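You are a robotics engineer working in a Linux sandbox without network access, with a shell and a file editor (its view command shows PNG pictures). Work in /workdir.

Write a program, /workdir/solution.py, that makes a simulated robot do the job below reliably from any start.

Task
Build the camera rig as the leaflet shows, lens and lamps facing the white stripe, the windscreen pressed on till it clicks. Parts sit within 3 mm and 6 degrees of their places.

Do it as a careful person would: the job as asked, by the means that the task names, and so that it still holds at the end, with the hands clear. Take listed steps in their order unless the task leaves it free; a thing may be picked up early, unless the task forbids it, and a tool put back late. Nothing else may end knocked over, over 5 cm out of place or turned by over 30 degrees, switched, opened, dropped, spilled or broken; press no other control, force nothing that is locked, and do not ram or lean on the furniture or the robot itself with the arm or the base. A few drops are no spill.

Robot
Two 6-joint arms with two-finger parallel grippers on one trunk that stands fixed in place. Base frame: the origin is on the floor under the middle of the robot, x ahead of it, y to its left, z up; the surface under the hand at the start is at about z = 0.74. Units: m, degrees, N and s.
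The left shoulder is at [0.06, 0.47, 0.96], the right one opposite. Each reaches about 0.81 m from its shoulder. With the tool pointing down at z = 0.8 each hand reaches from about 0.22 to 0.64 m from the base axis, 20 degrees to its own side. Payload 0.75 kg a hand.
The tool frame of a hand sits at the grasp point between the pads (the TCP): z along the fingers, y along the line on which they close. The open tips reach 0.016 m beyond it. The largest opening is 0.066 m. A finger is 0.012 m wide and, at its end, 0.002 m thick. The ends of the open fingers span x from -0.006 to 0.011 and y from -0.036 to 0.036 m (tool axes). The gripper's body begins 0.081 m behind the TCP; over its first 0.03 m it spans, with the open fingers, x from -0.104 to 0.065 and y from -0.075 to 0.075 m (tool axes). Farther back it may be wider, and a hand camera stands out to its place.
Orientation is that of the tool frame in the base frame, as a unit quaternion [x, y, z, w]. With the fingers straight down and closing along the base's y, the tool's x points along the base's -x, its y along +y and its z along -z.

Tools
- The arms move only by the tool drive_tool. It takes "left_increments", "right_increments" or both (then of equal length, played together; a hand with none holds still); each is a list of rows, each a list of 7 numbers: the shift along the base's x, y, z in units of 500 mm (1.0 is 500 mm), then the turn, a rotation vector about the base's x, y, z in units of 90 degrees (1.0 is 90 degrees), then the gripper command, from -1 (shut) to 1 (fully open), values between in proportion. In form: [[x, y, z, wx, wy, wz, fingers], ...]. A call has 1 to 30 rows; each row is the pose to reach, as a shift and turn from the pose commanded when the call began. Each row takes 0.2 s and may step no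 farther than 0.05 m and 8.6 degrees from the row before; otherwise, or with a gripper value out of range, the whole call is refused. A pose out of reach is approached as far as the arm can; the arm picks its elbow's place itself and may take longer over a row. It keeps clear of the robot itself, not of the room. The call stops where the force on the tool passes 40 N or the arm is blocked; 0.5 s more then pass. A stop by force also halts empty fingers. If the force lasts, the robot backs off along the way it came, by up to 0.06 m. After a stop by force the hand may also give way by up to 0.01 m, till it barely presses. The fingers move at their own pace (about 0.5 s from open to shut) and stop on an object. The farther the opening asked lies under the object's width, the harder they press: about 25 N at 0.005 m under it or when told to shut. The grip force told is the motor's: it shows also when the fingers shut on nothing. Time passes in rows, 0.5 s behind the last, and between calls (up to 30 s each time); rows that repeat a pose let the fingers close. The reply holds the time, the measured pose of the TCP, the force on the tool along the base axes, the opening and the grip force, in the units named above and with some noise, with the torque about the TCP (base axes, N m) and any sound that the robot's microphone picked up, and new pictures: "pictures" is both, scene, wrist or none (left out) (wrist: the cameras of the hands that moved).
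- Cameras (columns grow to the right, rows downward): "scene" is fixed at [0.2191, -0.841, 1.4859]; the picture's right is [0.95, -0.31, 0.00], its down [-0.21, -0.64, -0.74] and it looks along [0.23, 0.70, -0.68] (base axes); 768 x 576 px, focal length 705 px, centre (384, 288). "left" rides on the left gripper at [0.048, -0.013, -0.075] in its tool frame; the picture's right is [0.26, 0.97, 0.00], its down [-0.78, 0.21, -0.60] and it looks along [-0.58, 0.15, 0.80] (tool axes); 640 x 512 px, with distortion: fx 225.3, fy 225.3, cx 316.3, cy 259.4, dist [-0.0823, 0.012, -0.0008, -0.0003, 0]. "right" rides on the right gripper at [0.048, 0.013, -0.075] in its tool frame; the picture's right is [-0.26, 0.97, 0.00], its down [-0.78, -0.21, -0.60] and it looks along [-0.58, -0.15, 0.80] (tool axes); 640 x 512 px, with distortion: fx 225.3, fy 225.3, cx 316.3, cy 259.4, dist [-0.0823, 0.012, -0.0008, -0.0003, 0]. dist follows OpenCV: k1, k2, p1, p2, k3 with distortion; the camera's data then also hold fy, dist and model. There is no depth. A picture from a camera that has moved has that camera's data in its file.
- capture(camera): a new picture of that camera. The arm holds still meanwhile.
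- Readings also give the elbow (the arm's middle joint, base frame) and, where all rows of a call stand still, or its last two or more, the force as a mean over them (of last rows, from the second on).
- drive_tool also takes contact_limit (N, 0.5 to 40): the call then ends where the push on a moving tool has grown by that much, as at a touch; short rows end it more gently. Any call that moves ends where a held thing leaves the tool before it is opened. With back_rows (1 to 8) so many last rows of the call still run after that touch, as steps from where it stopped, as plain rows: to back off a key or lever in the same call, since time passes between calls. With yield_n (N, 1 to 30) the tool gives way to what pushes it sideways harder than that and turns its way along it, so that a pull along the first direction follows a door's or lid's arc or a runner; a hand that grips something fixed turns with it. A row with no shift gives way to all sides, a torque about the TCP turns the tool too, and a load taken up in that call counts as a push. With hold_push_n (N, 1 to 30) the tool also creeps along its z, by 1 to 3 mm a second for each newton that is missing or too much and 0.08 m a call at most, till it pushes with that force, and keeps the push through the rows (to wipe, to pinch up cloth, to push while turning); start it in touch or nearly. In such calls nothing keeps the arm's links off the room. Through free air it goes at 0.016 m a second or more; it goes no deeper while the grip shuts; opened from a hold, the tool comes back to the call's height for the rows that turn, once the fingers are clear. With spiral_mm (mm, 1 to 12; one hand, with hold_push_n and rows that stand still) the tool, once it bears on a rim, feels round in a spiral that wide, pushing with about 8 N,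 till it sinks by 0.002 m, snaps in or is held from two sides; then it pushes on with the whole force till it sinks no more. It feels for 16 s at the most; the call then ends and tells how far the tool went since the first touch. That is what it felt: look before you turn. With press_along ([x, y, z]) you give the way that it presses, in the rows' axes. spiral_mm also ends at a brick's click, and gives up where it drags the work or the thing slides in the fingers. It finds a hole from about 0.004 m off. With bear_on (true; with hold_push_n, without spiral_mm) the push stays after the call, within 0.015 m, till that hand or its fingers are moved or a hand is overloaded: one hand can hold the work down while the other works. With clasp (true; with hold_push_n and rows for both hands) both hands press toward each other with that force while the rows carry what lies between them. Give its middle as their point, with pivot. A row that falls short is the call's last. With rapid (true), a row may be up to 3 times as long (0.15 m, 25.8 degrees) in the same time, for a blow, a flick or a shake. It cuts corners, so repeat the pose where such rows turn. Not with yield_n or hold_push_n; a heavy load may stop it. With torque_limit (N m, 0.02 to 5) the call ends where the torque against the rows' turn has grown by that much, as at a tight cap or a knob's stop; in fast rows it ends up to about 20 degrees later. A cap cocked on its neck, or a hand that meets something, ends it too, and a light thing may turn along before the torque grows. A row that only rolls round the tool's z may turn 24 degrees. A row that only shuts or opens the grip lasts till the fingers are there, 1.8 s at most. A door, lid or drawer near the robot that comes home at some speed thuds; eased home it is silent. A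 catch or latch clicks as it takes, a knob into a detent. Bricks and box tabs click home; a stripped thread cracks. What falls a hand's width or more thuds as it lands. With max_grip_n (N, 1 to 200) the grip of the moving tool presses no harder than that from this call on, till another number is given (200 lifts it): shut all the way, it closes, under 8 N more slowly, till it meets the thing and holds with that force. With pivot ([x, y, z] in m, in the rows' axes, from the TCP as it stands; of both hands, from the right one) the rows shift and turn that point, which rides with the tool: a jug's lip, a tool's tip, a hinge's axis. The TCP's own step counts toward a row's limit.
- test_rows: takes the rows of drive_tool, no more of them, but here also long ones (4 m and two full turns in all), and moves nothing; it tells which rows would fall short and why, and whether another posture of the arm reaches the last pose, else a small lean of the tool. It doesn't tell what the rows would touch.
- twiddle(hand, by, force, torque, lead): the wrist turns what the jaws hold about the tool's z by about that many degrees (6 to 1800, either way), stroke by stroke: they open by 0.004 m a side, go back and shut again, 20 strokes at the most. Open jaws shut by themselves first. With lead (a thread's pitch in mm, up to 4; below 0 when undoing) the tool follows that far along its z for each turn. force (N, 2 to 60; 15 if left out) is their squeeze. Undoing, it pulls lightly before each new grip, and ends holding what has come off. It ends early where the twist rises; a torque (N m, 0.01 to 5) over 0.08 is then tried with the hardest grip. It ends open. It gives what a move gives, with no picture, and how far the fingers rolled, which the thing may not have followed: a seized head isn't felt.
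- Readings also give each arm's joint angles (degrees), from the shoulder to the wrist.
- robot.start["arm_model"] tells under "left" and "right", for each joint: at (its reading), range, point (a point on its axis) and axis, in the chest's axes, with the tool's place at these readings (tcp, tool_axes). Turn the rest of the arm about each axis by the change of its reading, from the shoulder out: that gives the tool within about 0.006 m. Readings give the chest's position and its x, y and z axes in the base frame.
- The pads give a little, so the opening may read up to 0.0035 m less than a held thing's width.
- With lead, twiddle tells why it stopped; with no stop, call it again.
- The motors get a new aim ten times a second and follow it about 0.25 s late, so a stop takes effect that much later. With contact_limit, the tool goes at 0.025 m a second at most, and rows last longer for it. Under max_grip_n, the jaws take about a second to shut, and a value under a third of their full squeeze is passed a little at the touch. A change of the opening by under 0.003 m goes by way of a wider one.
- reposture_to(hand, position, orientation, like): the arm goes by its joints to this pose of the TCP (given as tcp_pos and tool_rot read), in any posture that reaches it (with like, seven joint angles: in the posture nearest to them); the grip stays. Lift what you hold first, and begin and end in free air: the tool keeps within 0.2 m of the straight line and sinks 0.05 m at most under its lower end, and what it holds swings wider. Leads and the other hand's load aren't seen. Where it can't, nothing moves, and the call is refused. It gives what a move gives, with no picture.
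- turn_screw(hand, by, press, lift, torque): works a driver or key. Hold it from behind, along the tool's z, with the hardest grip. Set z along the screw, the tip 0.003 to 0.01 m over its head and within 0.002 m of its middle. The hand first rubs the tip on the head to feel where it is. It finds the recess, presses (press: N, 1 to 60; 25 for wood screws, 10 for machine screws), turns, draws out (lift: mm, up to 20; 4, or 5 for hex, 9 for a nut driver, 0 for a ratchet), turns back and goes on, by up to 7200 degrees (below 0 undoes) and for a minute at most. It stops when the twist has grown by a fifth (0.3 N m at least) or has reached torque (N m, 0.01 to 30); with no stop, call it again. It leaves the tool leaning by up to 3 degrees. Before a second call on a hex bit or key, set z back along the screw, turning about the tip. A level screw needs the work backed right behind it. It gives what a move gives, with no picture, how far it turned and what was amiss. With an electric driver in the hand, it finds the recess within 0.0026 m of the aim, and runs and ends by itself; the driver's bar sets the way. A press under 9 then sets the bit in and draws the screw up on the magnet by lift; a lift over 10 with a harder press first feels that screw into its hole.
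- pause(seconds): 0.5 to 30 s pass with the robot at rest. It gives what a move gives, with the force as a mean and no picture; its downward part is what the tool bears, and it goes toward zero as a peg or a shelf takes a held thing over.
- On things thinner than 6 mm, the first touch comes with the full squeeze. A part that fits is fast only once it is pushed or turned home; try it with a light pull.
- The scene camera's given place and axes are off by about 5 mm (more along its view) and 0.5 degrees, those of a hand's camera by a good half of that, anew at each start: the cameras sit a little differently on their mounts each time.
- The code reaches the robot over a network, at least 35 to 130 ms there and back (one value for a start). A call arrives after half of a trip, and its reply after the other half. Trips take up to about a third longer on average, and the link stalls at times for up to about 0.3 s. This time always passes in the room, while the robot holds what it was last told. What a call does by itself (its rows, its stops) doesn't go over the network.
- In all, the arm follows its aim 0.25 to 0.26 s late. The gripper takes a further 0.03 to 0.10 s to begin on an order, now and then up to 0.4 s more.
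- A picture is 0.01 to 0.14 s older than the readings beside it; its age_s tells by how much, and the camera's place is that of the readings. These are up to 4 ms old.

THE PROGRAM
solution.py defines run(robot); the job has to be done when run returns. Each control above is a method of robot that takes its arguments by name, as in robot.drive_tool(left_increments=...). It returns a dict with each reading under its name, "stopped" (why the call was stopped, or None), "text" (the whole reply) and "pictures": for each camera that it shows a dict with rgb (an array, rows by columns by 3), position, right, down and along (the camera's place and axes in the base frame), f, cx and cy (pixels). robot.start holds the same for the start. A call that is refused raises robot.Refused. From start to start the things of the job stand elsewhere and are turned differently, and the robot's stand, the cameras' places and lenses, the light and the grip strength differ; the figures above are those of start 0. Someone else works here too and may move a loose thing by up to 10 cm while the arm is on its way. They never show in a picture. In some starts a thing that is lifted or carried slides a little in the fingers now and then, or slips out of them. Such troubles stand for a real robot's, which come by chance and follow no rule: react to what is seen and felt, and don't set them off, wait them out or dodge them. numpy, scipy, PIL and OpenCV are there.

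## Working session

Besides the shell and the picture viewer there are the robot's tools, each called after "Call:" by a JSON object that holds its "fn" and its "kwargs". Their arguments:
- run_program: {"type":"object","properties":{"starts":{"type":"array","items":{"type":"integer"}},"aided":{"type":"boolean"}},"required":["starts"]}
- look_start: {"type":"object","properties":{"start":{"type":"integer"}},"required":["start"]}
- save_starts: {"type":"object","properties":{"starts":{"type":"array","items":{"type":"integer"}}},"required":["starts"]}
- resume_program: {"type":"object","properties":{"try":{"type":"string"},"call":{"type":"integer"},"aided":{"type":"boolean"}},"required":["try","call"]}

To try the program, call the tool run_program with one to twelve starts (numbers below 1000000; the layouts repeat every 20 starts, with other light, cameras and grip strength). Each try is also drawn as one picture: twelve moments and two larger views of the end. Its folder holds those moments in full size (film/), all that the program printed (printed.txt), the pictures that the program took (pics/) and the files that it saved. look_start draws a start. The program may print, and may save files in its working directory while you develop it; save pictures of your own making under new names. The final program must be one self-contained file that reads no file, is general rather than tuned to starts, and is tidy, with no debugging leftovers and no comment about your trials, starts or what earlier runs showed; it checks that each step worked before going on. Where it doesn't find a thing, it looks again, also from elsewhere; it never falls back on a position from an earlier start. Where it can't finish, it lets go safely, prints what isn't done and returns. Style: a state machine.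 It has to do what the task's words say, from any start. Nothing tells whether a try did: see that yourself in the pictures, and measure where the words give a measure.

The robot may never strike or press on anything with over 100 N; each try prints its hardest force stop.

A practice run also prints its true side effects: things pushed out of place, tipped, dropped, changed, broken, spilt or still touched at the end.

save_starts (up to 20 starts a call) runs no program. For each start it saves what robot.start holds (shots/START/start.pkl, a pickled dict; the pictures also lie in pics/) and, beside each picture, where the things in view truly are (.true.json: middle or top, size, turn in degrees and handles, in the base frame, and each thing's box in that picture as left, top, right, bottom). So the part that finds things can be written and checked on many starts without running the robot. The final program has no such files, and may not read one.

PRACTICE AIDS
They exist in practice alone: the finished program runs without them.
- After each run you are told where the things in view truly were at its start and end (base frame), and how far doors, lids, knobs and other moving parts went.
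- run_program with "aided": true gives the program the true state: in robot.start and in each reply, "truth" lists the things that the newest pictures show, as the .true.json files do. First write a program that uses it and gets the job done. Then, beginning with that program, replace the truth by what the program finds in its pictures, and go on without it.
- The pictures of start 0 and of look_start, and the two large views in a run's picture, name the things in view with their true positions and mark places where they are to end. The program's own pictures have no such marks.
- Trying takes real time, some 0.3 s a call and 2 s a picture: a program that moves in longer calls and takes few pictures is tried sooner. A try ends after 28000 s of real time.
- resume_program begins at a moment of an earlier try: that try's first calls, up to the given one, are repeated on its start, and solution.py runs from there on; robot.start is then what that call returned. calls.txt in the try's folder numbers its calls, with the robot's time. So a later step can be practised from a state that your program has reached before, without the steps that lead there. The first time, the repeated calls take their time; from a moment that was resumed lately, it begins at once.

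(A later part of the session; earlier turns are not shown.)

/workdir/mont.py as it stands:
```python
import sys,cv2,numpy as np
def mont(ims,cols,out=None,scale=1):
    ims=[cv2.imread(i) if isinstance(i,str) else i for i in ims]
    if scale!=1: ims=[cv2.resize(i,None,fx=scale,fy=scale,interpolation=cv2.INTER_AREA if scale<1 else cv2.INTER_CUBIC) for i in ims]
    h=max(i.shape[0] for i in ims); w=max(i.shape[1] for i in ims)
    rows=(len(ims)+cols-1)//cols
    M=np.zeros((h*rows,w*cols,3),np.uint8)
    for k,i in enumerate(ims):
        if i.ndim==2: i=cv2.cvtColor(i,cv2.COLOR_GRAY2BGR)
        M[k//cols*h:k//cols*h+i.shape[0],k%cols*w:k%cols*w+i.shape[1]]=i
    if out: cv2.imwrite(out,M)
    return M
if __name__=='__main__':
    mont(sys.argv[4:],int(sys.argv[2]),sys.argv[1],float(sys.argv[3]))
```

Call:
{"fn": "run_program", "kwargs": {"starts": [0], "aided": true}}

```text
start 0: the program ran to its end; ended at 22 s after 12 calls; force stops 0; side effects: none; picture: runs/003_start0/film.png
truly, at the start (base frame, m): rig base middle [0.538, -0.054, 0.751], turned -88.0 degrees; camera riser middle [0.362, 0.074, 0.758], turned 164.0 degrees; video camera middle [0.385, -0.115, 0.773], turned 69.0 degrees; blue battery middle [0.311, 0.216, 0.764], turned -81.0 degrees; memory drive middle [0.335, -0.299, 0.768], turned -80.0 degrees; microphone holder middle [0.683, -0.336, 0.757], turned -114.0 degrees; pencil microphone middle [0.605, 0.206, 0.772], turned -59.0 degrees; shutter remote middle [0.703, -0.166, 0.768], turned 91.0 degrees; lamp pole middle [0.445, 0.19, 0.788], turned -90.0 degrees; panel lamp middle [0.34, 0.4, 0.777], turned 164.0 degrees; amber filter middle [0.444, 0.28, 0.781], turned -90.0 degrees; blue battery middle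 [0.645, 0.258, 0.764], turned 87.0 degrees; lamp pole middle [0.405, -0.294, 0.788], turned -80.0 degrees; panel lamp middle [0.486, -0.493, 0.777], turned -176.0 degrees; amber filter middle [0.422, -0.383, 0.781], turned -80.0 degrees; blue battery middle [0.528, -0.323, 0.764], turned -51.0 degrees
truly, at the end (base frame, m): rig base middle [0.538, -0.054, 0.751], turned -88.0 degrees; camera riser middle [0.362, 0.074, 0.758], turned 164.0 degrees; video camera middle [0.385, -0.115, 0.773], turned 69.0 degrees; blue battery middle [0.311, 0.216, 0.764], turned -81.0 degrees; memory drive middle [0.335, -0.299, 0.768], turned -80.0 degrees; microphone holder middle [0.683, -0.336, 0.757], turned -114.0 degrees; pencil microphone middle [0.605, 0.206, 0.772], turned -59.0 degrees; shutter remote middle [0.703, -0.166, 0.768], turned 91.0 degrees; lamp pole middle [0.445, 0.19, 0.788], turned -90.0 degrees; panel lamp middle [0.34, 0.4, 0.777], turned 164.0 degrees; amber filter middle [0.444, 0.28, 0.781], turned -90.0 degrees; blue battery middle [0.645, 0.258, 0.764], turned 87.0 degrees; lamp pole middle [0.405, -0.294, 0.788], turned -80.0 degrees; panel lamp middle [0.486, -0.493, 0.777], turned -176.0 degrees; amber filter middle [0.422, -0.383, 0.781], turned -80.0 degrees; blue battery middle [0.528, -0.323, 0.764], turned -51.0 degrees
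_ft_force: [1.7, -0.6, 0.8]
left_mean force: [1.66, -0.95, 0.0]
left_wrist_torque: [-0.02, -0.04, 0.0]
left_width: 0.0662
left_finger_force: 0.1
left_joint angles: [22.4, -7.7, 0.0, 100.8, 0.5, 87.3, 22.3]
left_elbow: [0.0771, 0.4633, 1.2636]
right_tcp_pos: [0.3699, -0.1496, 0.9244]
right_tool_rot: [0.0, 0.992, -0.007, 0.125]
right_ft_force: [2.6, 4.3, -0.1]
right_mean force: [2.72, 3.55, -0.33]
right_wrist_torque: [-0.11, 0.03, -0.03]
right_width: 0.0659
right_finger_force: 0.1
right_joint angles: [51.1, 15.6, 0.0, 97.0, -13.5, 59.6, 57.1]
right_elbow: [0.1455, -0.3651, 1.2339]
right joints allow a turn about the tool's z of: [110.0, -230.0]
chest position: [0.0, -0.0, 0.9599]
chest axes: [[1.0, 0.0, 0.0], [0.0, 1.0, 0.0], [0.0, 0.0, 1.0]]
right [ 0.7  -0.1   0.89] clock: 19.5
left_tcp_pos: [0.3526, 0.3476, 1.0492]
left_tool_rot: [0.0, 1.0, -0.003, -0.004]
left_ft_force: [2.7, -0.4, 0.0]
left_mean force: [2.02, -0.63, 0.18]
left_wrist_torque: [0.0, 0.0, -0.01]
left_width: 0.0662
left_finger_force: 0.1
left_joint angles: [22.4, -7.7, 0.0, 100.8, 0.5, 87.3, 22.3]
left_elbow: [0.0771, 0.4633, 1.2636]
right_tcp_pos: [0.3699, -0.2482, 0.93]
right_tool_rot: [-0.002, 0.992, -0.003, 0.127]
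right_ft_force: [3.9, 3.4, -0.5]
right_mean force: [2.93, 2.16, -0.7]
right_wrist_torque: [-0.1, 0.04, 0.03]
right_width: 0.0659
right_finger_force: 0.0
right_joint angles: [40.6, 2.7, 0.0, 113.7, -12.0, 53.3, 46.7]
right_elbow: [0.1145, -0.4248, 1.2573]
right joints allow a turn about the tool's z of: [130.0, -220.0]
chest position: [0.0, -0.0, 0.9599]
chest axes: [[1.0, 0.0, 0.0], [0.0, 1.0, 0.0], [0.0, 0.0, 1.0]]
right [ 0.55 -0.2   1.05] clock: 22.0
left_tcp_pos: [0.3524, 0.3476, 1.0493]
left_tool_rot: [0.0, 1.0, -0.003, -0.004]
left_ft_force: [1.2, -1.2, 0.4]
left_mean force: [1.6, -0.88, -0.15]
left_wrist_torque: [-0.02, -0.03, 0.05]
left_width: 0.0662
left_finger_force: 0.0
left_joint angles: [22.4, -7.7, 0.0, 100.8, 0.5, 87.3, 22.3]
left_elbow: [0.0771, 0.4633, 1.2636]
right_tcp_pos: [0.2215, -0.348, 1.0918]
right_tool_rot: [0.001, 0.996, -0.002, -0.09]
right_ft_force: [1.0, -0.6, -2.2]
right_mean force: [0.27, -0.1, -1.76]
right_wrist_torque: [0.01, -0.1, -0.02]
right_width: 0.0659
right_finger_force: 0.0
right_joint angles: [31.9, -23.7, 0.0, 108.0, 5.4, 104.5, 32.9]
right_elbow: [0.0042, -0.5032, 1.2596]
right joints allow a turn about the tool's z of: [140.0, -200.0]
chest position: [0.0, -0.0, 0.9599]
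chest axes: [[1.0, 0.0, 0.0], [0.0, 1.0, 0.0], [0.0, 0.0, 1.0]]
```

```bash
cd /workdir; ls runs/003_start0 runs/003_start0/*/; cat runs/003_start0/calls.txt | cut -c1-200; grep -n -v -E "^left_|^chest|elbow|force|torque|width" runs/003_start0/printed.txt | head -40
```

```text
runs/003_start0:
calls.txt
film
film.png
pics
printed.txt
solution.py

runs/003_start0/film/:
00_0s.png
01_0s.png
02_5s.png
03_5s.png
04_11s.png
05_11s.png
06_16s.png
07_16s.png
08_22s.png
09_22s.png
10_22s.png
11_22s.png

runs/003_start0/pics/:
000_left.json
000_left.png
000_right.json
000_right.png
000_scene.json
000_scene.png
001_left.json
001_left.png
002_right.json
002_right.png
003_right.json
003_right.png
005_right.json
005_right.png
006_right.json
006_right.png
007_right.json
007_right.png
009_right.json
009_right.png
010_right.json
010_right.png
011_right.json
011_right.png
013_right.json
013_right.png
014_right.json
014_right.png
015_right.json
015_right.png
1 2.4 s drive_tool
2 4.2 s drive_tool
3 5.0 s drive_tool
4 6.8 s drive_tool
5 8.4 s drive_tool
6 10.7 s drive_tool
7 12.4 s drive_tool
8 14.0 s drive_tool
9 16.3 s drive_tool
10 17.9 s drive_tool
11 19.5 s drive_tool
12 22.0 s drive_tool
1:left [0.35 0.35 1.05] clock: 2.4
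11:right_tcp_pos: [0.2618, -0.1209, 1.0835]
12:right_tool_rot: [-0.003, 1.0, -0.006, -0.004]
18:right_joint angles: [60.0, 9.5, 0.0, 73.4, 0.1, 98.0, 59.6]
20:left joints allow a turn about the tool's z of: [190.0, -150.0]
23:right [0.55 0.   1.05] clock: 4.2
32:right_tcp_pos: [0.4328, -0.0499, 1.0581]
33:right_tool_rot: [-0.003, 0.992, -0.003, 0.126]
38:right_joint angles: [52.5, 48.0, 0.0, 15.3, -12.2, 107.7, 47.5]
40:right hand out of reach, approached as far as the arm can: row 5 (row 5: the arm is stretched; short by 0.006 m and 0.0 degrees)
41:right joints allow a turn about the tool's z of: [120.0, -220.0]
44:right [0.765 0.1   1.02 ] clock: 5.0
53:right_tcp_pos: [0.4348, -0.0488, 1.0529]
54:right_tool_rot: [-0.004, 0.992, -0.005, 0.125]
59:right_joint angles: [52.4, 50.2, 0.0, 12.0, -12.4, 109.1, 47.0]
61:right hand out of reach, approached as far as the arm can: row 1 (row 1: the arm is stretched; short by 0.04 m and 0.0 degrees)
62:right joints allow a turn about the tool's z of: [120.0, -220.0]
65:right [0.765 0.    1.02 ] clock: 6.8
75:right_tcp_pos: [0.439, -0.1485, 1.0522]
76:right_tool_rot: [-0.001, 0.992, -0.007, 0.124]
82:right_joint angles: [44.5, 21.2, 0.0, 63.5, -10.4, 85.7, 44.3]
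84:right joints allow a turn about the tool's z of: [130.0, -220.0]
87:right [ 0.765 -0.1    1.02 ] clock: 8.4
97:right_tcp_pos: [0.4389, -0.2479, 1.056]
98:right_tool_rot: [-0.001, 0.992, -0.003, 0.123]
104:right_joint angles: [34.1, 7.6, 0.0, 82.4, -8.3, 78.6, 34.7]
106:right joints allow a turn about the tool's z of: [140.0, -210.0]
109:right [0.73 0.1  0.95] clock: 10.7
119:right_tcp_pos: [0.398, -0.0489, 0.9914]
120:right_tool_rot: [-0.005, 0.992, 0.001, 0.13]
126:right_joint angles: [55.7, 31.9, 0.0, 57.8, -12.3, 81.9, 56.0]
128:right joints allow a turn about the tool's z of: [120.0, -230.0]
131:right [0.73 0.   0.95] clock: 12.4
141:right_tcp_pos: [0.4028, -0.1474, 0.9851]
142:right_tool_rot: [-0.002, 0.992, -0.007, 0.125]
148:right_joint angles: [48.0, 16.5, 0.0, 83.4, -11.8, 71.3, 50.7]
150:right joints allow a turn about the tool's z of: [120.0, -220.0]
153:right [ 0.73 -0.1   0.95] clock: 14.0
163:right_tcp_pos: [0.4031, -0.2492, 0.9879]
164:right_tool_rot: [-0.001, 0.992, -0.003, 0.125]
```

```bash
cd /workdir; python3 - <<'E'
import json,pickle,numpy as np
from scipy.spatial.transform import Rotation as Rot
np.set_printoptions(precision=4,suppress=True)
for s in (0,1,5):
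  d=pickle.load(open(f'shots/{s}/start.pkl','rb'))
  for h in('left','right'):
    m=d['arm_model'][h]
    P=np.array(m['point']);A=np.array(m['axis']);q=np.radians(m['at']);tcp=np.array(m['tcp']);T=np.array(m['tool_axes']).T
    # bring to zero pose
    for i in range(7):
        if i==2: continue
        R=Rot.from_rotvec(-A[i]/np.linalg.norm(A[i])*q[i]).as_matrix()
        o=P[i].copy()
        P[i+1:]=(P[i+1:]-o)@R.T+o;A[i+1:]=A[i+1:]@R.T;tcp=R@(tcp-o)+o;T=R@T
    print(s,h);print(np.hstack([P,A])[[0,1,3,4,5,6]] if s==0 else P[[3,5]]);print(tcp,T.ravel())
E
```

```text
0 left
[[ 0.06    0.47   -0.048   0.      0.     -1.    ]
 [ 0.06    0.47    0.      0.      1.      0.    ]
 [ 0.1196  0.47    0.3     0.      1.      0.    ]
 [ 0.1196  0.47    0.5     0.      0.     -1.    ]
 [ 0.1196  0.47    0.6     0.0002  1.     -0.    ]
 [ 0.1195  0.47    0.7047  0.     -0.0001 -1.    ]]
[0.1194 0.4701 0.7997] [ 1.      0.001  -0.0008 -0.001   1.      0.0001  0.0008 -0.0001  1.    ]
0 right
[[ 0.06   -0.47   -0.0481  0.      0.      1.    ]
 [ 0.06   -0.47    0.      0.      1.      0.    ]
 [ 0.1195 -0.47    0.3     0.      1.      0.    ]
 [ 0.1195 -0.4701  0.5    -0.     -0.0001  1.    ]
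 [ 0.1195 -0.47    0.6    -0.      1.      0.    ]
 [ 0.1194 -0.47    0.7048  0.     -0.      1.    ]]
[ 0.1194 -0.47    0.7998] [ 1.     -0.0009 -0.0008  0.0009  1.     -0.      0.0008  0.0001  1.    ]
1 left
[[0.1195 0.47   0.3   ]
 [0.1196 0.47   0.6001]]
[0.1195 0.47   0.7998] [ 1.      0.0009 -0.0008 -0.0009  1.     -0.      0.0008  0.0001  1.    ]
1 right
[[ 0.1196 -0.47    0.3   ]
 [ 0.1196 -0.47    0.6   ]]
[ 0.1195 -0.47    0.7997] [ 1.     -0.0008 -0.0008  0.0008  1.      0.0001  0.0008 -0.      1.    ]
5 left
[[0.1195 0.47   0.3   ]
 [0.1195 0.47   0.6   ]]
[0.1194 0.4699 0.7998] [ 1.      0.0009 -0.0008 -0.0009  1.     -0.0001  0.0008  0.0001  1.    ]
5 right
[[ 0.1195 -0.47    0.3   ]
 [ 0.1195 -0.47    0.6001]]
[ 0.1195 -0.47    0.7999] [ 1.     -0.0008 -0.0009  0.0008  1.     -0.      0.0009 -0.      1.    ]
```

```bash
cd /workdir; cat > kin.py <<'E'
import numpy as np
from scipy.spatial.transform import Rotation as Rot
def Rz(a): c,s=np.cos(a),np.sin(a); return np.array([[c,-s,0],[s,c,0],[0,0,1.]])
def Ry(a): c,s=np.cos(a),np.sin(a); return np.array([[c,0,s],[0,1.,0],[-s,0,c]])
def Rx(a): c,s=np.cos(a),np.sin(a); return np.array([[1.,0,0],[0,c,-s],[0,s,c]])
SH={'left':np.array([.06,.47,.96]),'right':np.array([.06,-.47,.96])}
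SG={'left':-1,'right':1}
LO=np.radians([-175,-104,2,-175,-105,-175]);HI=np.radians([175,70,178,175,126,175])
def fk(h,q):
    s=SG[h];R=Rz(s*q[0])@Ry(q[1]);e=SH[h]+R@[.0595,0,.3];R=R@Ry(q[2]);w=e+R@[0,0,.3]
    R=R@Rz(s*q[3])@Ry(q[4])@Rz(s*q[5]);return w+R[:,2]*.1998,R
def ik(h,p,R):
    s=SG[h];w=p-R[:,2]*.1998-SH[h];d=np.linalg.norm(w);L1=np.hypot(.0595,.3);off=np.arctan2(.0595,.3)
    c=(d*d-L1*L1-.09)/(2*L1*.3)
    if abs(c)>1: return None
    b=np.arccos(c);a1=np.arctan2(w[1],w[0]);t=np.arctan2(np.hypot(w[0],w[1]),w[2])
    q2=t-np.arctan2(.3*np.sin(b),L1+.3*c)-off;q3=b+off
    M=(Rz(a1)@Ry(q2+q3)).T@R
    q5=np.arccos(M[2,2]);a4=np.arctan2(M[1,2],M[0,2]);a6=np.arctan2(M[2,1],-M[2,0])
    return np.array([s*a1,q2,q3,s*a4,q5,s*a6])
E
cat > solution.py <<'E'
import numpy as np, pickle
from scipy.spatial.transform import Rotation as Rot
def run(robot):
    st=robot.start
    cmd={h:(np.array(st[h+'_tcp_pos']),Rot.from_quat(st[h+'_tool_rot'])) for h in('left','right')}
    D=Rot.from_quat([0,1,0,0])
    def go(h,p,R,g=1):
        p0,R0=cmd[h];p=np.array(p,float)
        rv=(R*R0.inv()).as_rotvec()
        n=int(max(np.linalg.norm(p-p0)/.04,np.degrees(np.linalg.norm(rv))/8))+1
        rows=[list((p-p0)*k/n/.5)+list(np.degrees(rv)*k/n/90)+[g] for k in range(1,n+1)]
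        rows+=[rows[-1]]*2
        r=robot.drive_tool(**{h+'_increments':rows},pictures='wrist')
        cmd[h]=(p,R)
        print(h,p,r[h+'_tcp_pos'],r[h+'_joint angles'],r['stopped'],'reach' in r['text'])
        return r
    go('left',[.35,.4,1.05],D)
    for h,sg in (('right',-1),('left',1)):
        R=Rot.from_euler('z',-sg*20,degrees=True)*Rot.from_euler('y',-65,degrees=True)*D
        go(h,[.5,sg*.15,1.05],R)
        for z in (1.0,.93,.87):
            for y in (.2,.12,.05):
                go(h,[.69-(.2-y)*.4,sg*y,z],R)
        go(h,[.5,sg*.15,1.05],R)
        go(h,[.35,sg*.4,1.05],D)
E
python3 - <<'E'
from kin import *
D=Rot.from_quat([0,1,0,0])
print(fk('left',np.radians([51.82, 16.48, 82.63, 0.04, 81.8, 51.53]))[0])
for h,sg in (('right',-1),):
    R=Rot.from_euler('z',-sg*20,degrees=True)*Rot.from_euler('y',-65,degrees=True)*D
    for z in (1.0,.93,.87):
        for y in (.2,.12,.05):
            q=ik(h,np.array([.69-(.2-y)*.4,sg*y,z]),R.as_matrix());print(None if q is None else np.degrees(q).round())
E
```

```text
[0.32890498 0.12781382 0.98352277]
[ 24.  34.  73. -27.   9.  29.]
[ 34.  37.  69. -52.  16.  57.]
[ 42.  41.  60. -54.  25.  61.]
[  24.   40.   77. -119.    5.  121.]
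[ 34.  42.  73. -89.  13.  95.]
[ 42.  46.  65. -76.  20.  85.]
[  24.   46.   78. -157.   10.  160.]
[  34.   48.   74. -118.   14.  125.]
[ 42.  52.  66. -95.  20. 105.]
```

```bash
cd /workdir; sed -i "s/'y',-65/'y',-50/; s/\[.69-(.2-y)\*.4/[.68-(.2-y)*.4/; s/(1.0,.93,.87)/(.98,.92,.87)/" solution.py; python3 - <<'E'
from kin import *
D=Rot.from_quat([0,1,0,0])
for h,sg in (('right',-1),):
    R=Rot.from_euler('z',-sg*20,degrees=True)*Rot.from_euler('y',-50,degrees=True)*D
    for z in (.98,.92,.87):
        for y in (.2,.12,.05):
            q=ik(h,np.array([.68-(.2-y)*.4,sg*y,z]),R.as_matrix());print(None if q is None else np.degrees(q).round())
E
```

```text
[25. 37. 63. -7. 30.  9.]
[ 34.  40.  59. -19.  34.  25.]
[ 41.  46.  48. -25.  41.  34.]
[ 25.  41.  69. -10.  21.  12.]
[ 34.  43.  64. -25.  26.  32.]
[ 41.  48.  55. -31.  33.  41.]
[ 25.  45.  71. -14.  14.  17.]
[ 34.  47.  67. -33.  20.  40.]
[ 41.  52.  58. -37.  28.  48.]
```

Call:
{"fn": "run_program", "kwargs": {"starts": [14]}}

```text
start 14: the program ran to its end; ended at 47 s after 25 calls; force stops 0; side effects: none; picture: runs/004_start14/film.png
truly, at the start (base frame, m): rig base middle [0.456, 0.036, 0.751], turned -91.0 degrees; camera riser middle [0.252, 0.173, 0.758], turned -112.0 degrees; video camera middle [0.27, 0.013, 0.773], turned 62.0 degrees; blue battery middle [0.46, 0.35, 0.764], turned -136.0 degrees; memory drive middle [0.242, -0.123, 0.768], turned -94.0 degrees; microphone holder middle [0.351, 0.15, 0.757], turned -45.0 degrees; pencil microphone middle [0.374, 0.254, 0.772], turned -4.0 degrees; shutter remote middle [0.309, -0.384, 0.768], turned 72.0 degrees; lamp pole middle [0.355, 0.344, 0.788], turned -91.0 degrees; panel lamp middle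 [0.454, 0.294, 0.777], turned 7.0 degrees; amber filter middle [0.355, 0.434, 0.781], turned -91.0 degrees; blue battery middle [0.432, 0.392, 0.764], turned 10.0 degrees; lamp pole middle [0.311, -0.137, 0.788], turned -94.0 degrees; panel lamp middle [0.423, -0.434, 0.777], turned -176.0 degrees; amber filter middle [0.305, -0.226, 0.781], turned -94.0 degrees; blue battery middle [0.529, -0.228, 0.764], turned 114.0 degrees
truly, at the end (base frame, m): rig base middle [0.456, 0.036, 0.751], turned -91.0 degrees; camera riser middle [0.252, 0.173, 0.758], turned -112.0 degrees; video camera middle [0.27, 0.013, 0.773], turned 62.0 degrees; blue battery middle [0.46, 0.35, 0.764], turned -136.0 degrees; memory drive middle [0.242, -0.123, 0.768], turned -94.0 degrees; microphone holder middle [0.351, 0.15, 0.757], turned -45.0 degrees; pencil microphone middle [0.374, 0.254, 0.772], turned -4.0 degrees; shutter remote middle [0.309, -0.384, 0.768], turned 72.0 degrees; lamp pole middle [0.355, 0.344, 0.788], turned -91.0 degrees; panel lamp middle [0.454, 0.294, 0.777], turned 7.0 degrees; amber filter middle [0.355, 0.434, 0.781], turned -91.0 degrees; blue battery middle [0.432, 0.392, 0.764], turned 10.0 degrees; lamp pole middle [0.311, -0.137, 0.788], turned -94.0 degrees; panel lamp middle [0.423, -0.434, 0.777], turned -176.0 degrees; amber filter middle [0.305, -0.226, 0.781], turned -94.0 degrees; blue battery middle [0.529, -0.228, 0.764], turned 114.0 degrees
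3.8] None False
right [ 0.5  -0.15  1.05] [0.4999, -0.1521, 1.0438] [41.5, 9.5, 0.0, 94.2, -29.6, 33.0, 39.6] None False
right [ 0.68 -0.2   0.98] [0.6789, -0.2027, 0.9732] [24.1, 37.3, 0.0, 64.0, -4.8, 29.8, 6.7] None False
right [ 0.648 -0.12   0.98 ] [0.6449, -0.1234, 0.9744] [33.3, 39.2, 0.0, 60.4, -16.8, 33.2, 22.7] None False
right [ 0.62 -0.05  0.98] [0.6149, -0.0517, 0.9752] [41.3, 44.4, 0.0, 50.7, -23.8, 40.1, 32.4] None False
right [ 0.68 -0.2   0.92] [0.6768, -0.2051, 0.9002] [23.9, 41.8, 0.0, 69.6, -6.6, 20.9, 8.6] None False
right [ 0.648 -0.12   0.92 ] [0.6421, -0.1228, 0.9151] [33.5, 42.1, 0.0, 66.7, -23.0, 24.5, 29.7] None False
right [ 0.62 -0.05  0.92] [0.6177, -0.0521, 0.917] [41.1, 47.6, 0.0, 56.1, -28.8, 32.3, 38.5] None False
right [ 0.68 -0.2   0.87] [0.6783, -0.2, 0.8584] [24.3, 46.1, 0.0, 70.6, -9.1, 15.2, 11.3] None False
right [ 0.648 -0.12   0.87 ] [0.646, -0.121, 0.8641] [33.5, 47.3, 0.0, 67.3, -29.1, 19.3, 36.2] None False
right [ 0.62 -0.05  0.87] [0.6172, -0.0509, 0.8637] [41.2, 51.7, 0.0, 58.8, -35.5, 26.6, 46.2] None False
right [ 0.5  -0.15  1.05] [0.5048, -0.1483, 1.0407] [41.5, 10.7, 0.0, 93.1, -29.7, 33.0, 39.8] None False
right [ 0.35 -0.4   1.05] [0.3502, -0.3985, 1.0542] [13.4, -11.2, 0.0, 103.5, 0.7, 87.9, 13.2] None False
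left [0.5  0.15 1.05] [0.4953, 0.1535, 1.0456] [41.9, 8.5, 0.0, 95.5, -30.8, 32.5, 41.2] None False
left [0.68 0.2  0.98] [0.6783, 0.2042, 0.9737] [24.0, 36.9, 0.0, 64.8, -5.0, 29.0, 6.9] None False
left [0.648 0.12  0.98 ] [0.6469, 0.1195, 0.9759] [33.6, 39.9, 0.0, 58.8, -17.1, 33.8, 22.9] None False
left [0.62 0.05 0.98] [0.6189, 0.0516, 0.9705] [41.2, 45.3, 0.0, 50.2, -24.8, 39.5, 33.3] None False
left [0.68 0.2  0.92] [0.6794, 0.1997, 0.9053] [24.4, 42.0, 0.0, 68.8, -8.3, 20.5, 10.3] None False
left [0.648 0.12  0.92 ] [0.6446, 0.1214, 0.9158] [33.7, 42.6, 0.0, 65.9, -24.2, 24.5, 30.8] None False
left [0.62 0.05 0.92] [0.6166, 0.0515, 0.9119] [41.4, 47.6, 0.0, 57.3, -31.5, 31.2, 41.3] None False
left [0.68 0.2  0.87] [0.6778, 0.2032, 0.8553] [24.2, 45.9, 0.0, 71.8, -11.9, 13.5, 14.0] None False
left [0.648 0.12  0.87 ] [0.6435, 0.1225, 0.8644] [33.6, 46.6, 0.0, 69.0, -32.7, 18.2, 39.9] None False
left [0.62 0.05 0.87] [0.6173, 0.0523, 0.862] [41.3, 51.6, 0.0, 59.6, -37.8, 25.9, 48.6] None False
left [0.5  0.15 1.05] [0.5048, 0.149, 1.0367] [41.6, 10.8, 0.0, 93.9, -31.7, 32.0, 41.8] None False
left [0.35 0.4  1.05] [0.3509, 0.4009, 1.0504] [13.3, -11.3, 0.0, 104.3, 0.1, 87.1, 13.0] None False
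```

```bash
cd /workdir; python3 - <<'E'
import cv2,glob
from mont import mont
f=sorted(glob.glob('runs/004_start14/pics/*_right.png'))[2:11]+sorted(glob.glob('runs/004_start14/pics/*_left.png'))[3:12]
print(f)
mont([cv2.imread(i)[::-1,::-1] for i in f],6,'v/a.png',.5)
E
```

```text
['runs/004_start14/pics/003_right.png', 'runs/004_start14/pics/005_right.png', 'runs/004_start14/pics/006_right.png', 'runs/004_start14/pics/007_right.png', 'runs/004_start14/pics/009_right.png', 'runs/004_start14/pics/010_right.png', 'runs/004_start14/pics/011_right.png', 'runs/004_start14/pics/013_right.png', 'runs/004_start14/pics/014_right.png', 'runs/004_start14/pics/020_left.png', 'runs/004_start14/pics/021_left.png', 'runs/004_start14/pics/022_left.png', 'runs/004_start14/pics/024_left.png', 'runs/004_start14/pics/025_left.png', 'runs/004_start14/pics/026_left.png', 'runs/004_start14/pics/028_left.png', 'runs/004_start14/pics/029_left.png', 'runs/004_start14/pics/030_left.png']
```

View /workdir/v/a.png

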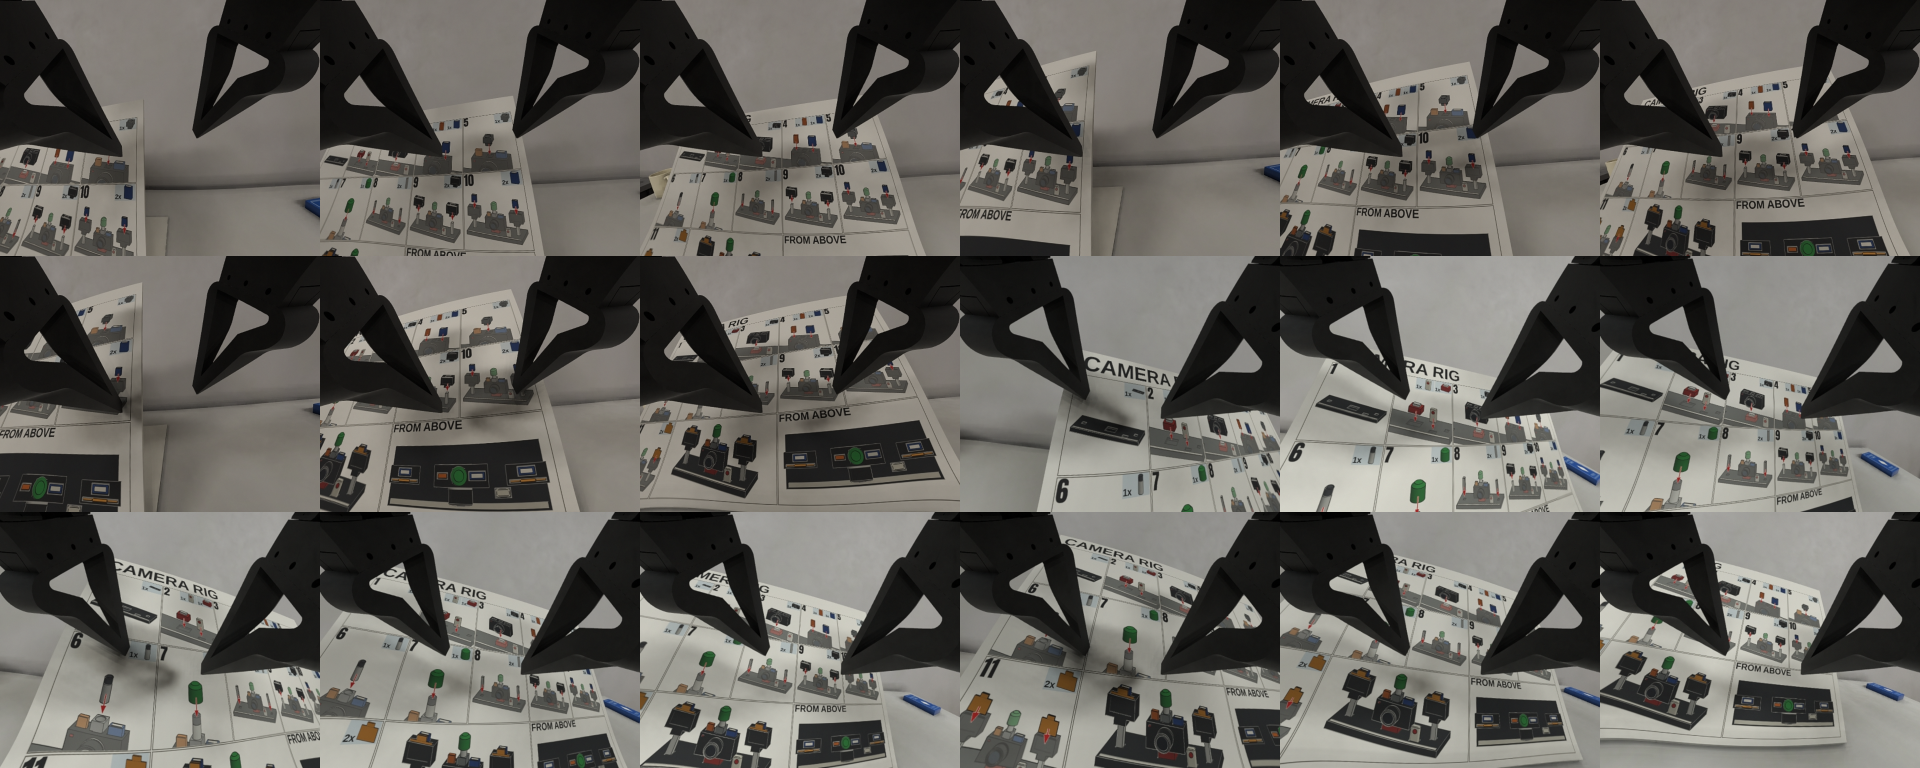

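```bash
cd /workdir; python3 - <<'E'
import cv2,glob,numpy as np
from mont import mont
def g(n,box,s):
    im=cv2.imread(f'runs/004_start14/pics/{n}.png')[::-1,::-1][box[1]:box[3],box[0]:box[2]]
    im=(255*(im/200.).clip(0,1)**.7).astype(np.uint8)
    return cv2.resize(im,None,fx=s,fy=s,interpolation=cv2.INTER_CUBIC)
mont([g('029_left',(60,270,600,500),3),g('013_right',(100,120,500,490),2)],1,'v/a.png')
mont([g('021_left',(50,200,500,420),3.5),g('006_right',(0,200,450,430),3.5)],1,'v/b.png')
E
```

```text
(no output)
```

View /workdir/v/a.png

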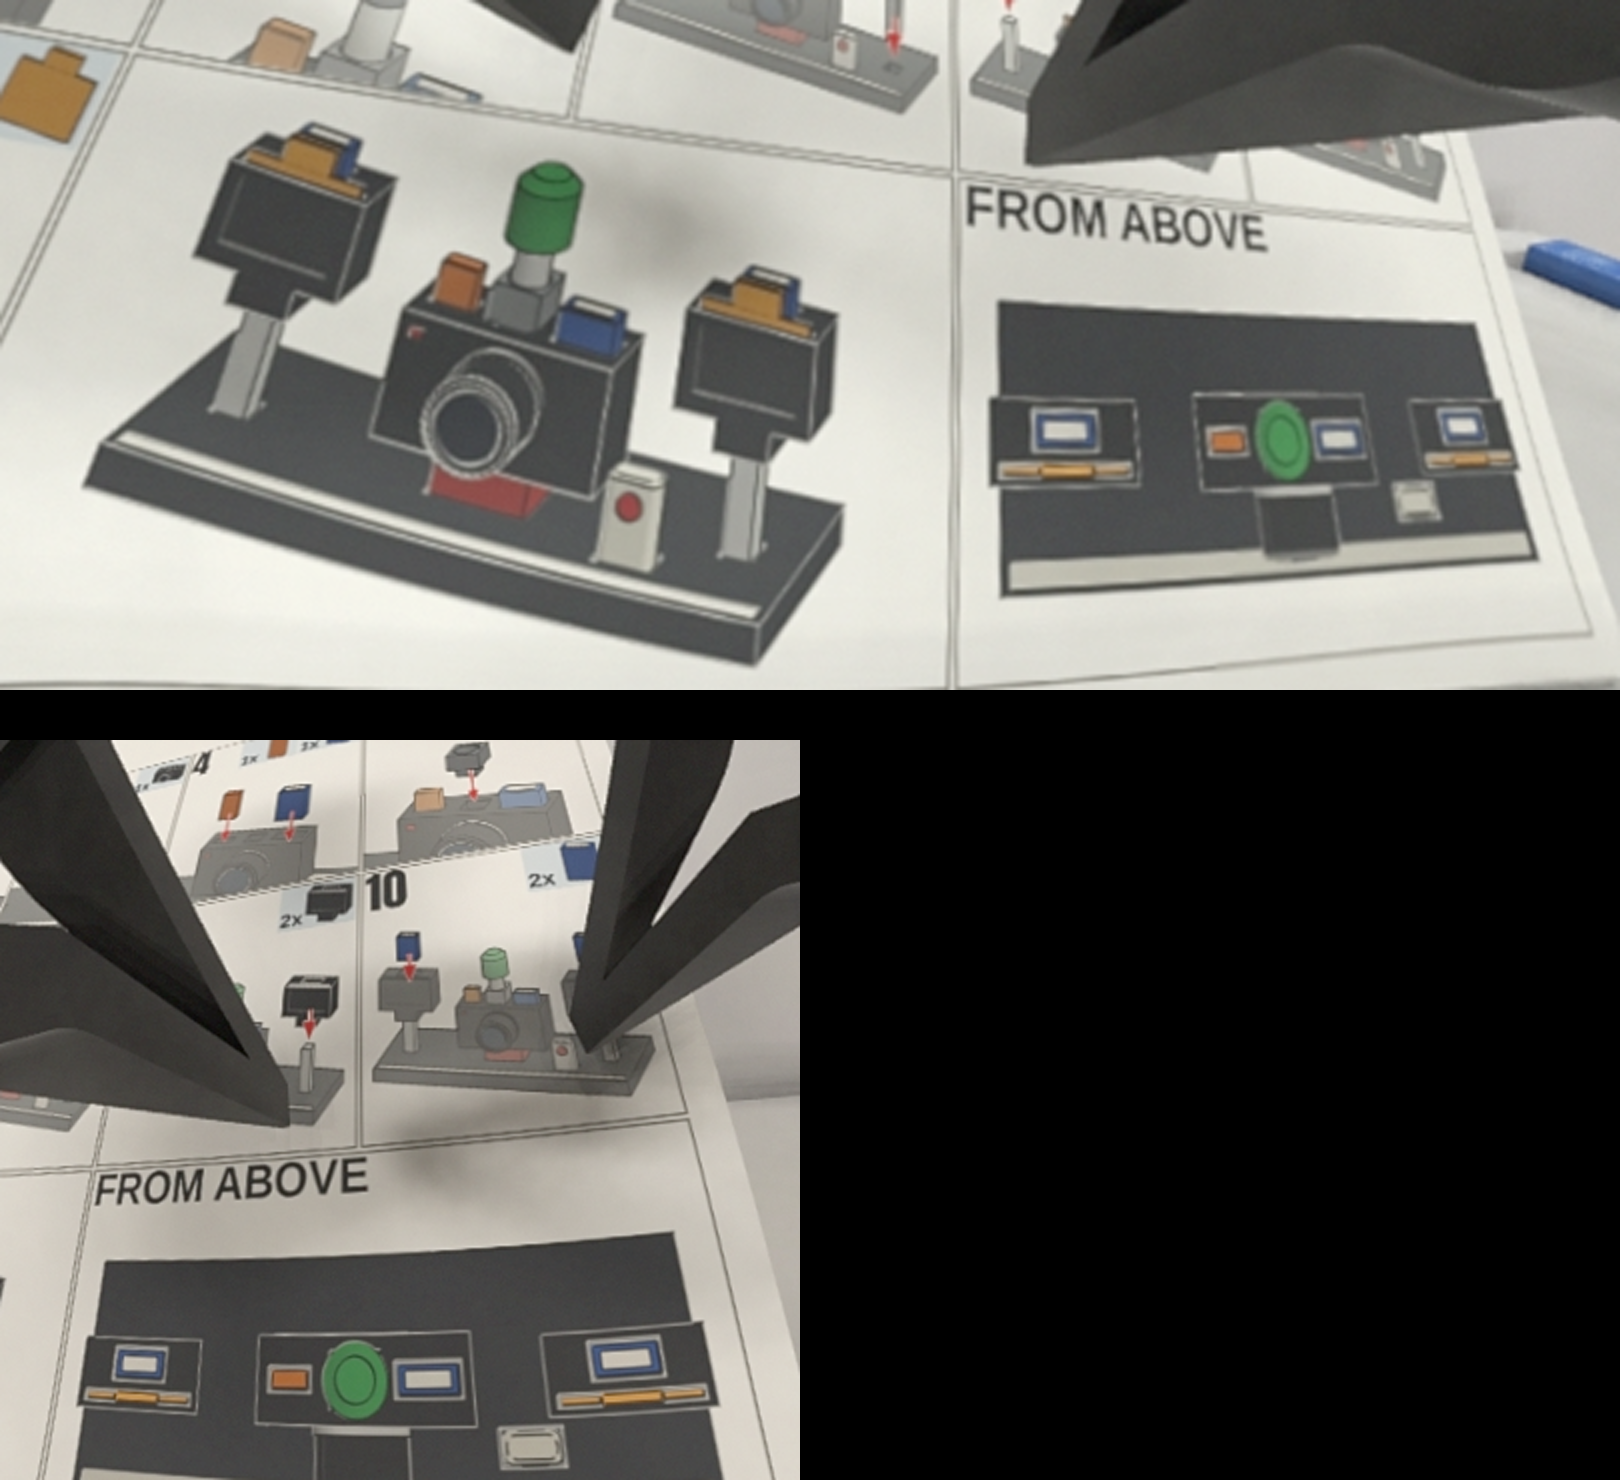

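View /workdir/v/b.png

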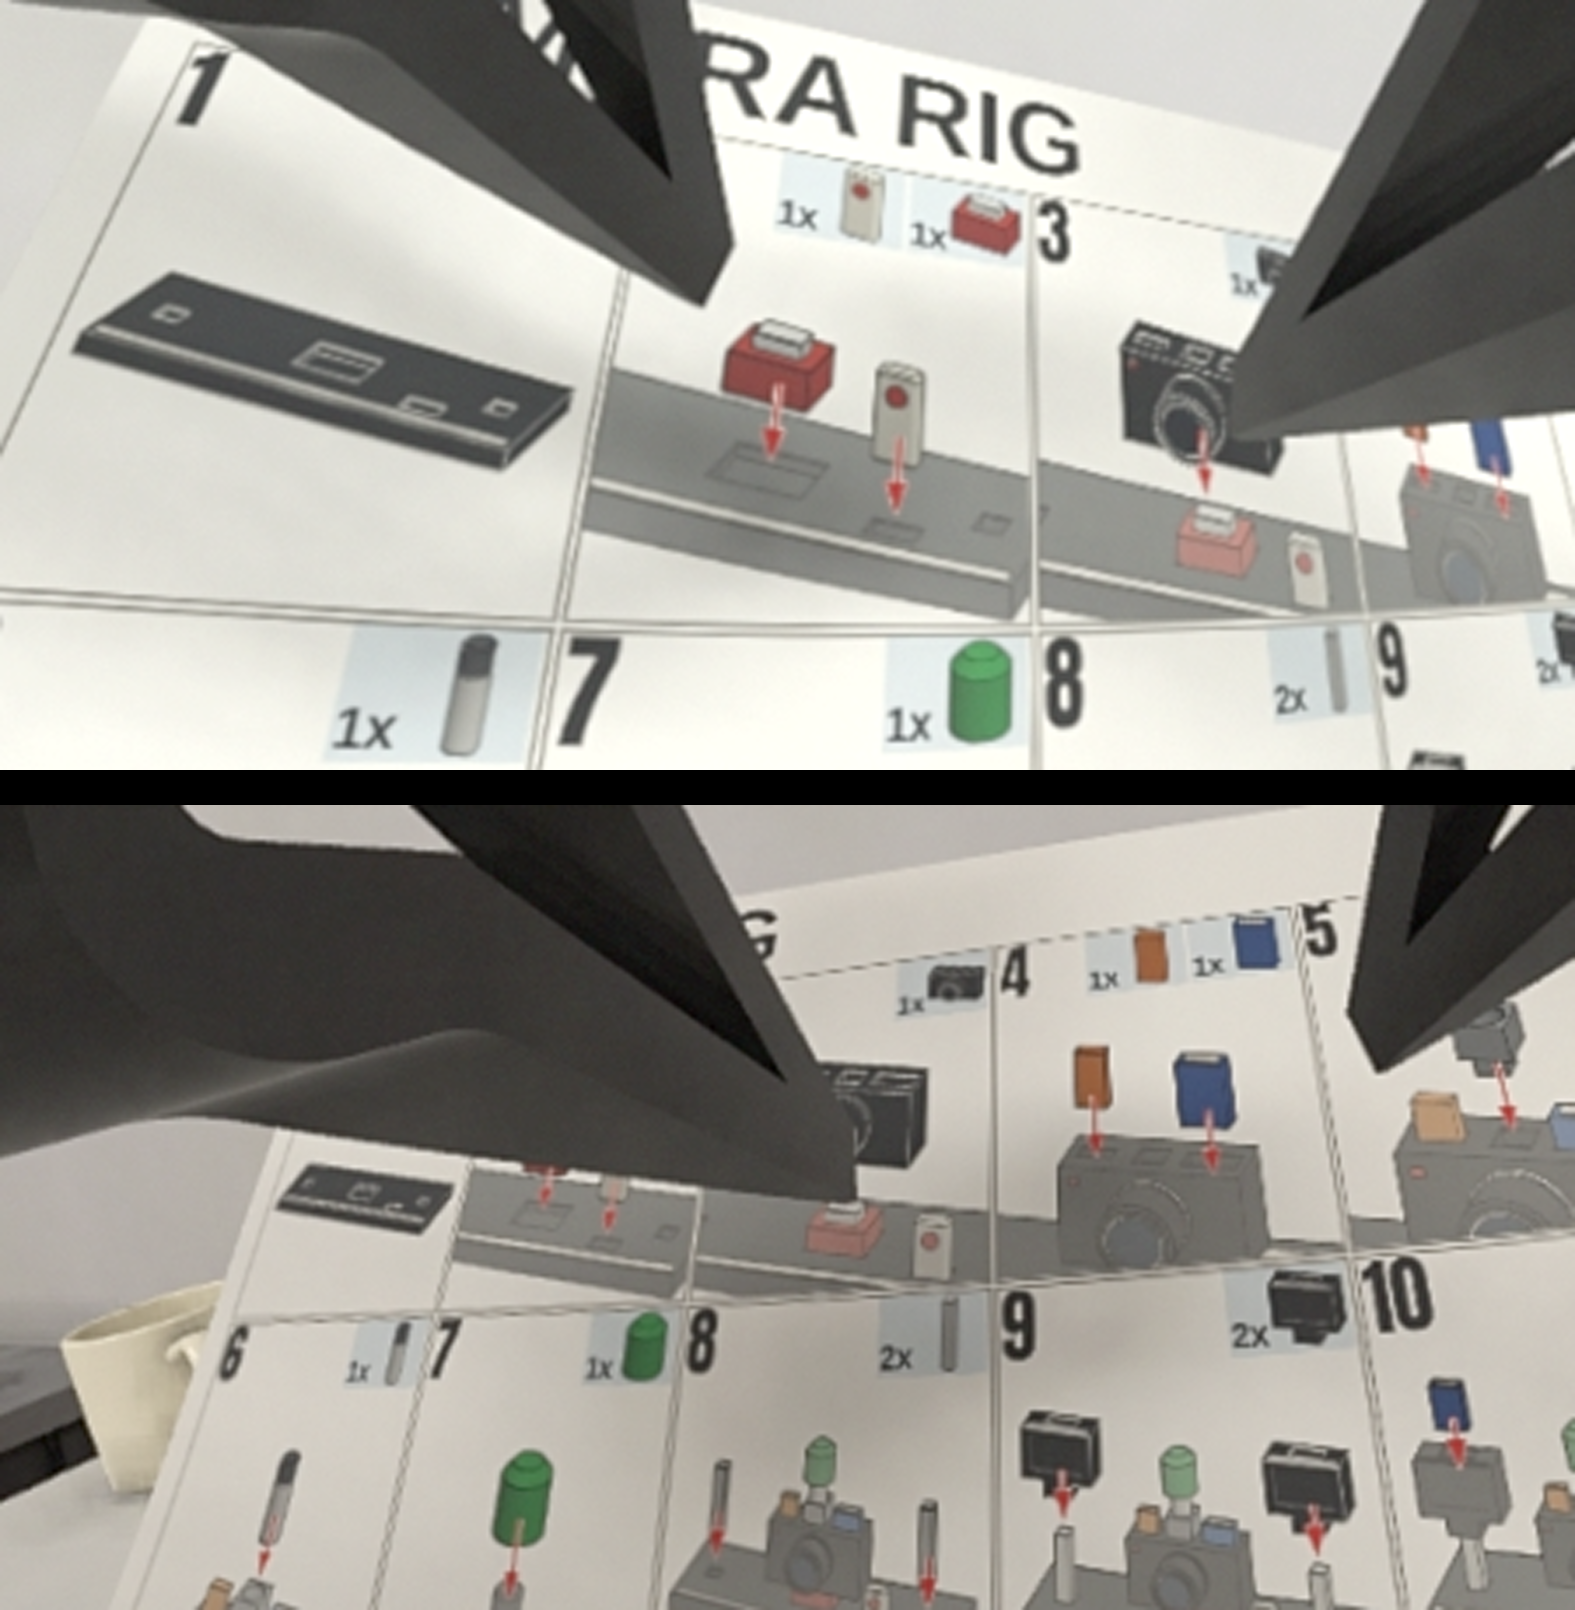

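```bash
cd /workdir; df -h . | tail -1
cat > devlog.py <<'E'
class Logged:
    def __init__(self, robot):
        import time
        self._r = robot; self.Refused = robot.Refused; self.start = robot.start; self.log = []; self.count = {}; self._t = time.time()
        self._add('start', {}, robot.start)
    def _add(self, name, kw, r):
        import time
        d = dict(r); d['pictures'] = {}
        for c, p in (r.get('pictures') or {}).items():
            d['pictures'][c] = {k: v for k, v in p.items() if k != 'rgb'}
            d['pictures'][c]['n'] = self.count[c] = self.count.get(c, -1) + 1
            p['n'] = self.count[c]
        self.log.append(dict(call=name, kw=kw, reply=d, t=time.time() - self._t))
    def note(self, **kw):
        self.log.append(dict(call='note', **kw))
    def save(self):
        import pickle
        pickle.dump(self.log, open('log.pkl', 'wb'))
    def __getattr__(self, name):
        def f(**kw):
            r = getattr(self._r, name)(**kw); self._add(name, kw, r); return r
        return f
E
cat > exp_common.py <<'E'
class A:
    def __init__(s, robot, h):
        s.r = robot; s.h = h; s.last = robot.start
        s.q = s.meas(); s.g = 1
        s.p, s.R = fk(h, s.q)
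    def meas(s): return np.radians(np.delete(s.last[s.h+'_joint angles'], 2))
    def play(s, qs, **kw):
        rows = []
        for q in qs:
            p, R = fk(s.h, q)
            rows.append([*((p-s.p)/.5), *(Rot.from_matrix(R@s.R.T).as_rotvec()/(np.pi/2)), s.g])
        s.last = s.r.drive_tool(**{s.h+'_increments': [[float(x) for x in r] for r in rows]}, **kw)
        s.q = np.array(qs[-1]); s.p, s.R = p, R
        s.r.note(h=s.h, qcmd=s.q)
        return s.last
    def goq(s, q, **kw):
        n = 1
        while True:
            qs = [s.q+(q-s.q)*k/n for k in range(n+1)]
            P = [fk(s.h, x) for x in qs]
            if all(np.linalg.norm(a[0]-b[0]) < .04 and Rot.from_matrix(a[1]@b[1].T).magnitude() < .14 for a, b in zip(P, P[1:])): break
            n += 1
        qs = qs[1:]+[q]*2
        while len(qs) > 18:
            s.play(qs[:15]); qs = qs[15:]
        return s.play(qs, **kw)
def tool(az, tilt, flip=False):
    R = Rz(np.radians(az))@Ry(np.radians(180-tilt))
    return R@Rz(np.pi) if flip else R
def okq(q): return q is not None and (q > LO+.05).all() and (q < HI-.05).all() and q[4] > .2 and q[2] > .4
E
cat > exp1.py <<'E'
def run(robot):
    robot = Logged(robot)
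    try: go(robot)
    finally: robot.save()
def go(robot):
    arms = {h: A(robot, h) for h in ('left', 'right')}
    park = {h: ik(h, np.array([.25, -SG[h]*.55, 1.05]), tool(0, 0)) for h in arms}
    for h in arms: arms[h].goq(park[h])
    robot.capture(camera='scene')
    T = dict(left=[('base',.456,.08,.80),('riser',.252,.173,.776),('camera',.27,.013,.806),('holder',.351,.15,.774),('mic',.374,.254,.804),('lamp',.454,.294,.814),('bat',.432,.392,.79),('rack',.33,.39,.83)],
             right=[('base',.456,-.05,.79),('remote',.309,-.384,.796),('lamp',.423,-.434,.814),('rack',.28,-.17,.83),('bat',.529,-.228,.788),('wind',.5,-.2,.79)])
    for h, L in T.items():
        a = arms[h]
        for name, x, y, z in L:
            for az in (0, 90, 180, 270) if name not in('bat','wind','mic') else (0,90):
                for tilt in (25, 12, 0):
                    R = tool(az+10, tilt)
                    p = np.array([x, y, max(z+.045, .835)])+R[:, 2]*[1,1,0]*-.01
                    q = ik(h, p, R)
                    if okq(q): break
                else: continue
                up = ik(h, a.p+[0, 0, .06], a.R); up2 = ik(h, p+[0, 0, .06], R)
                if up is not None: a.goq(up)
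                if up2 is not None: a.goq(up2)
                a.goq(q, pictures='wrist')
                robot.note(view=name)
        a.goq(ik(h, a.p+[0, 0, .08], a.R))
        a.goq(park[h])
        if h == 'left':
            q0 = ik(h, np.array([.45, .15, .95]), tool(-45, 20))
            a.goq(q0); robot.note(friction=1)
            for k in list(range(1, 9))+list(range(7, -9, -1))+list(range(-7, 1)):
                a.play([q0+np.radians(.25*k)])
            robot.note(friction=2)
            for amp in (2, 3, 2, 3):
                a.play([q0+np.radians(3*(amp-2.5)*2)*np.array([1,-1,1,1,1,1])*.7]*2)
                a.play([q0+np.radians(amp*(-.7)**k*.7)*np.array([1,-1,1,1,1,1]) for k in range(8)]+[q0])
            a.goq(park[h])
E
cat kin.py devlog.py exp_common.py exp1.py > solution.py
```

```text
/dev/vda        252G  1.5G   80G   2% /
```

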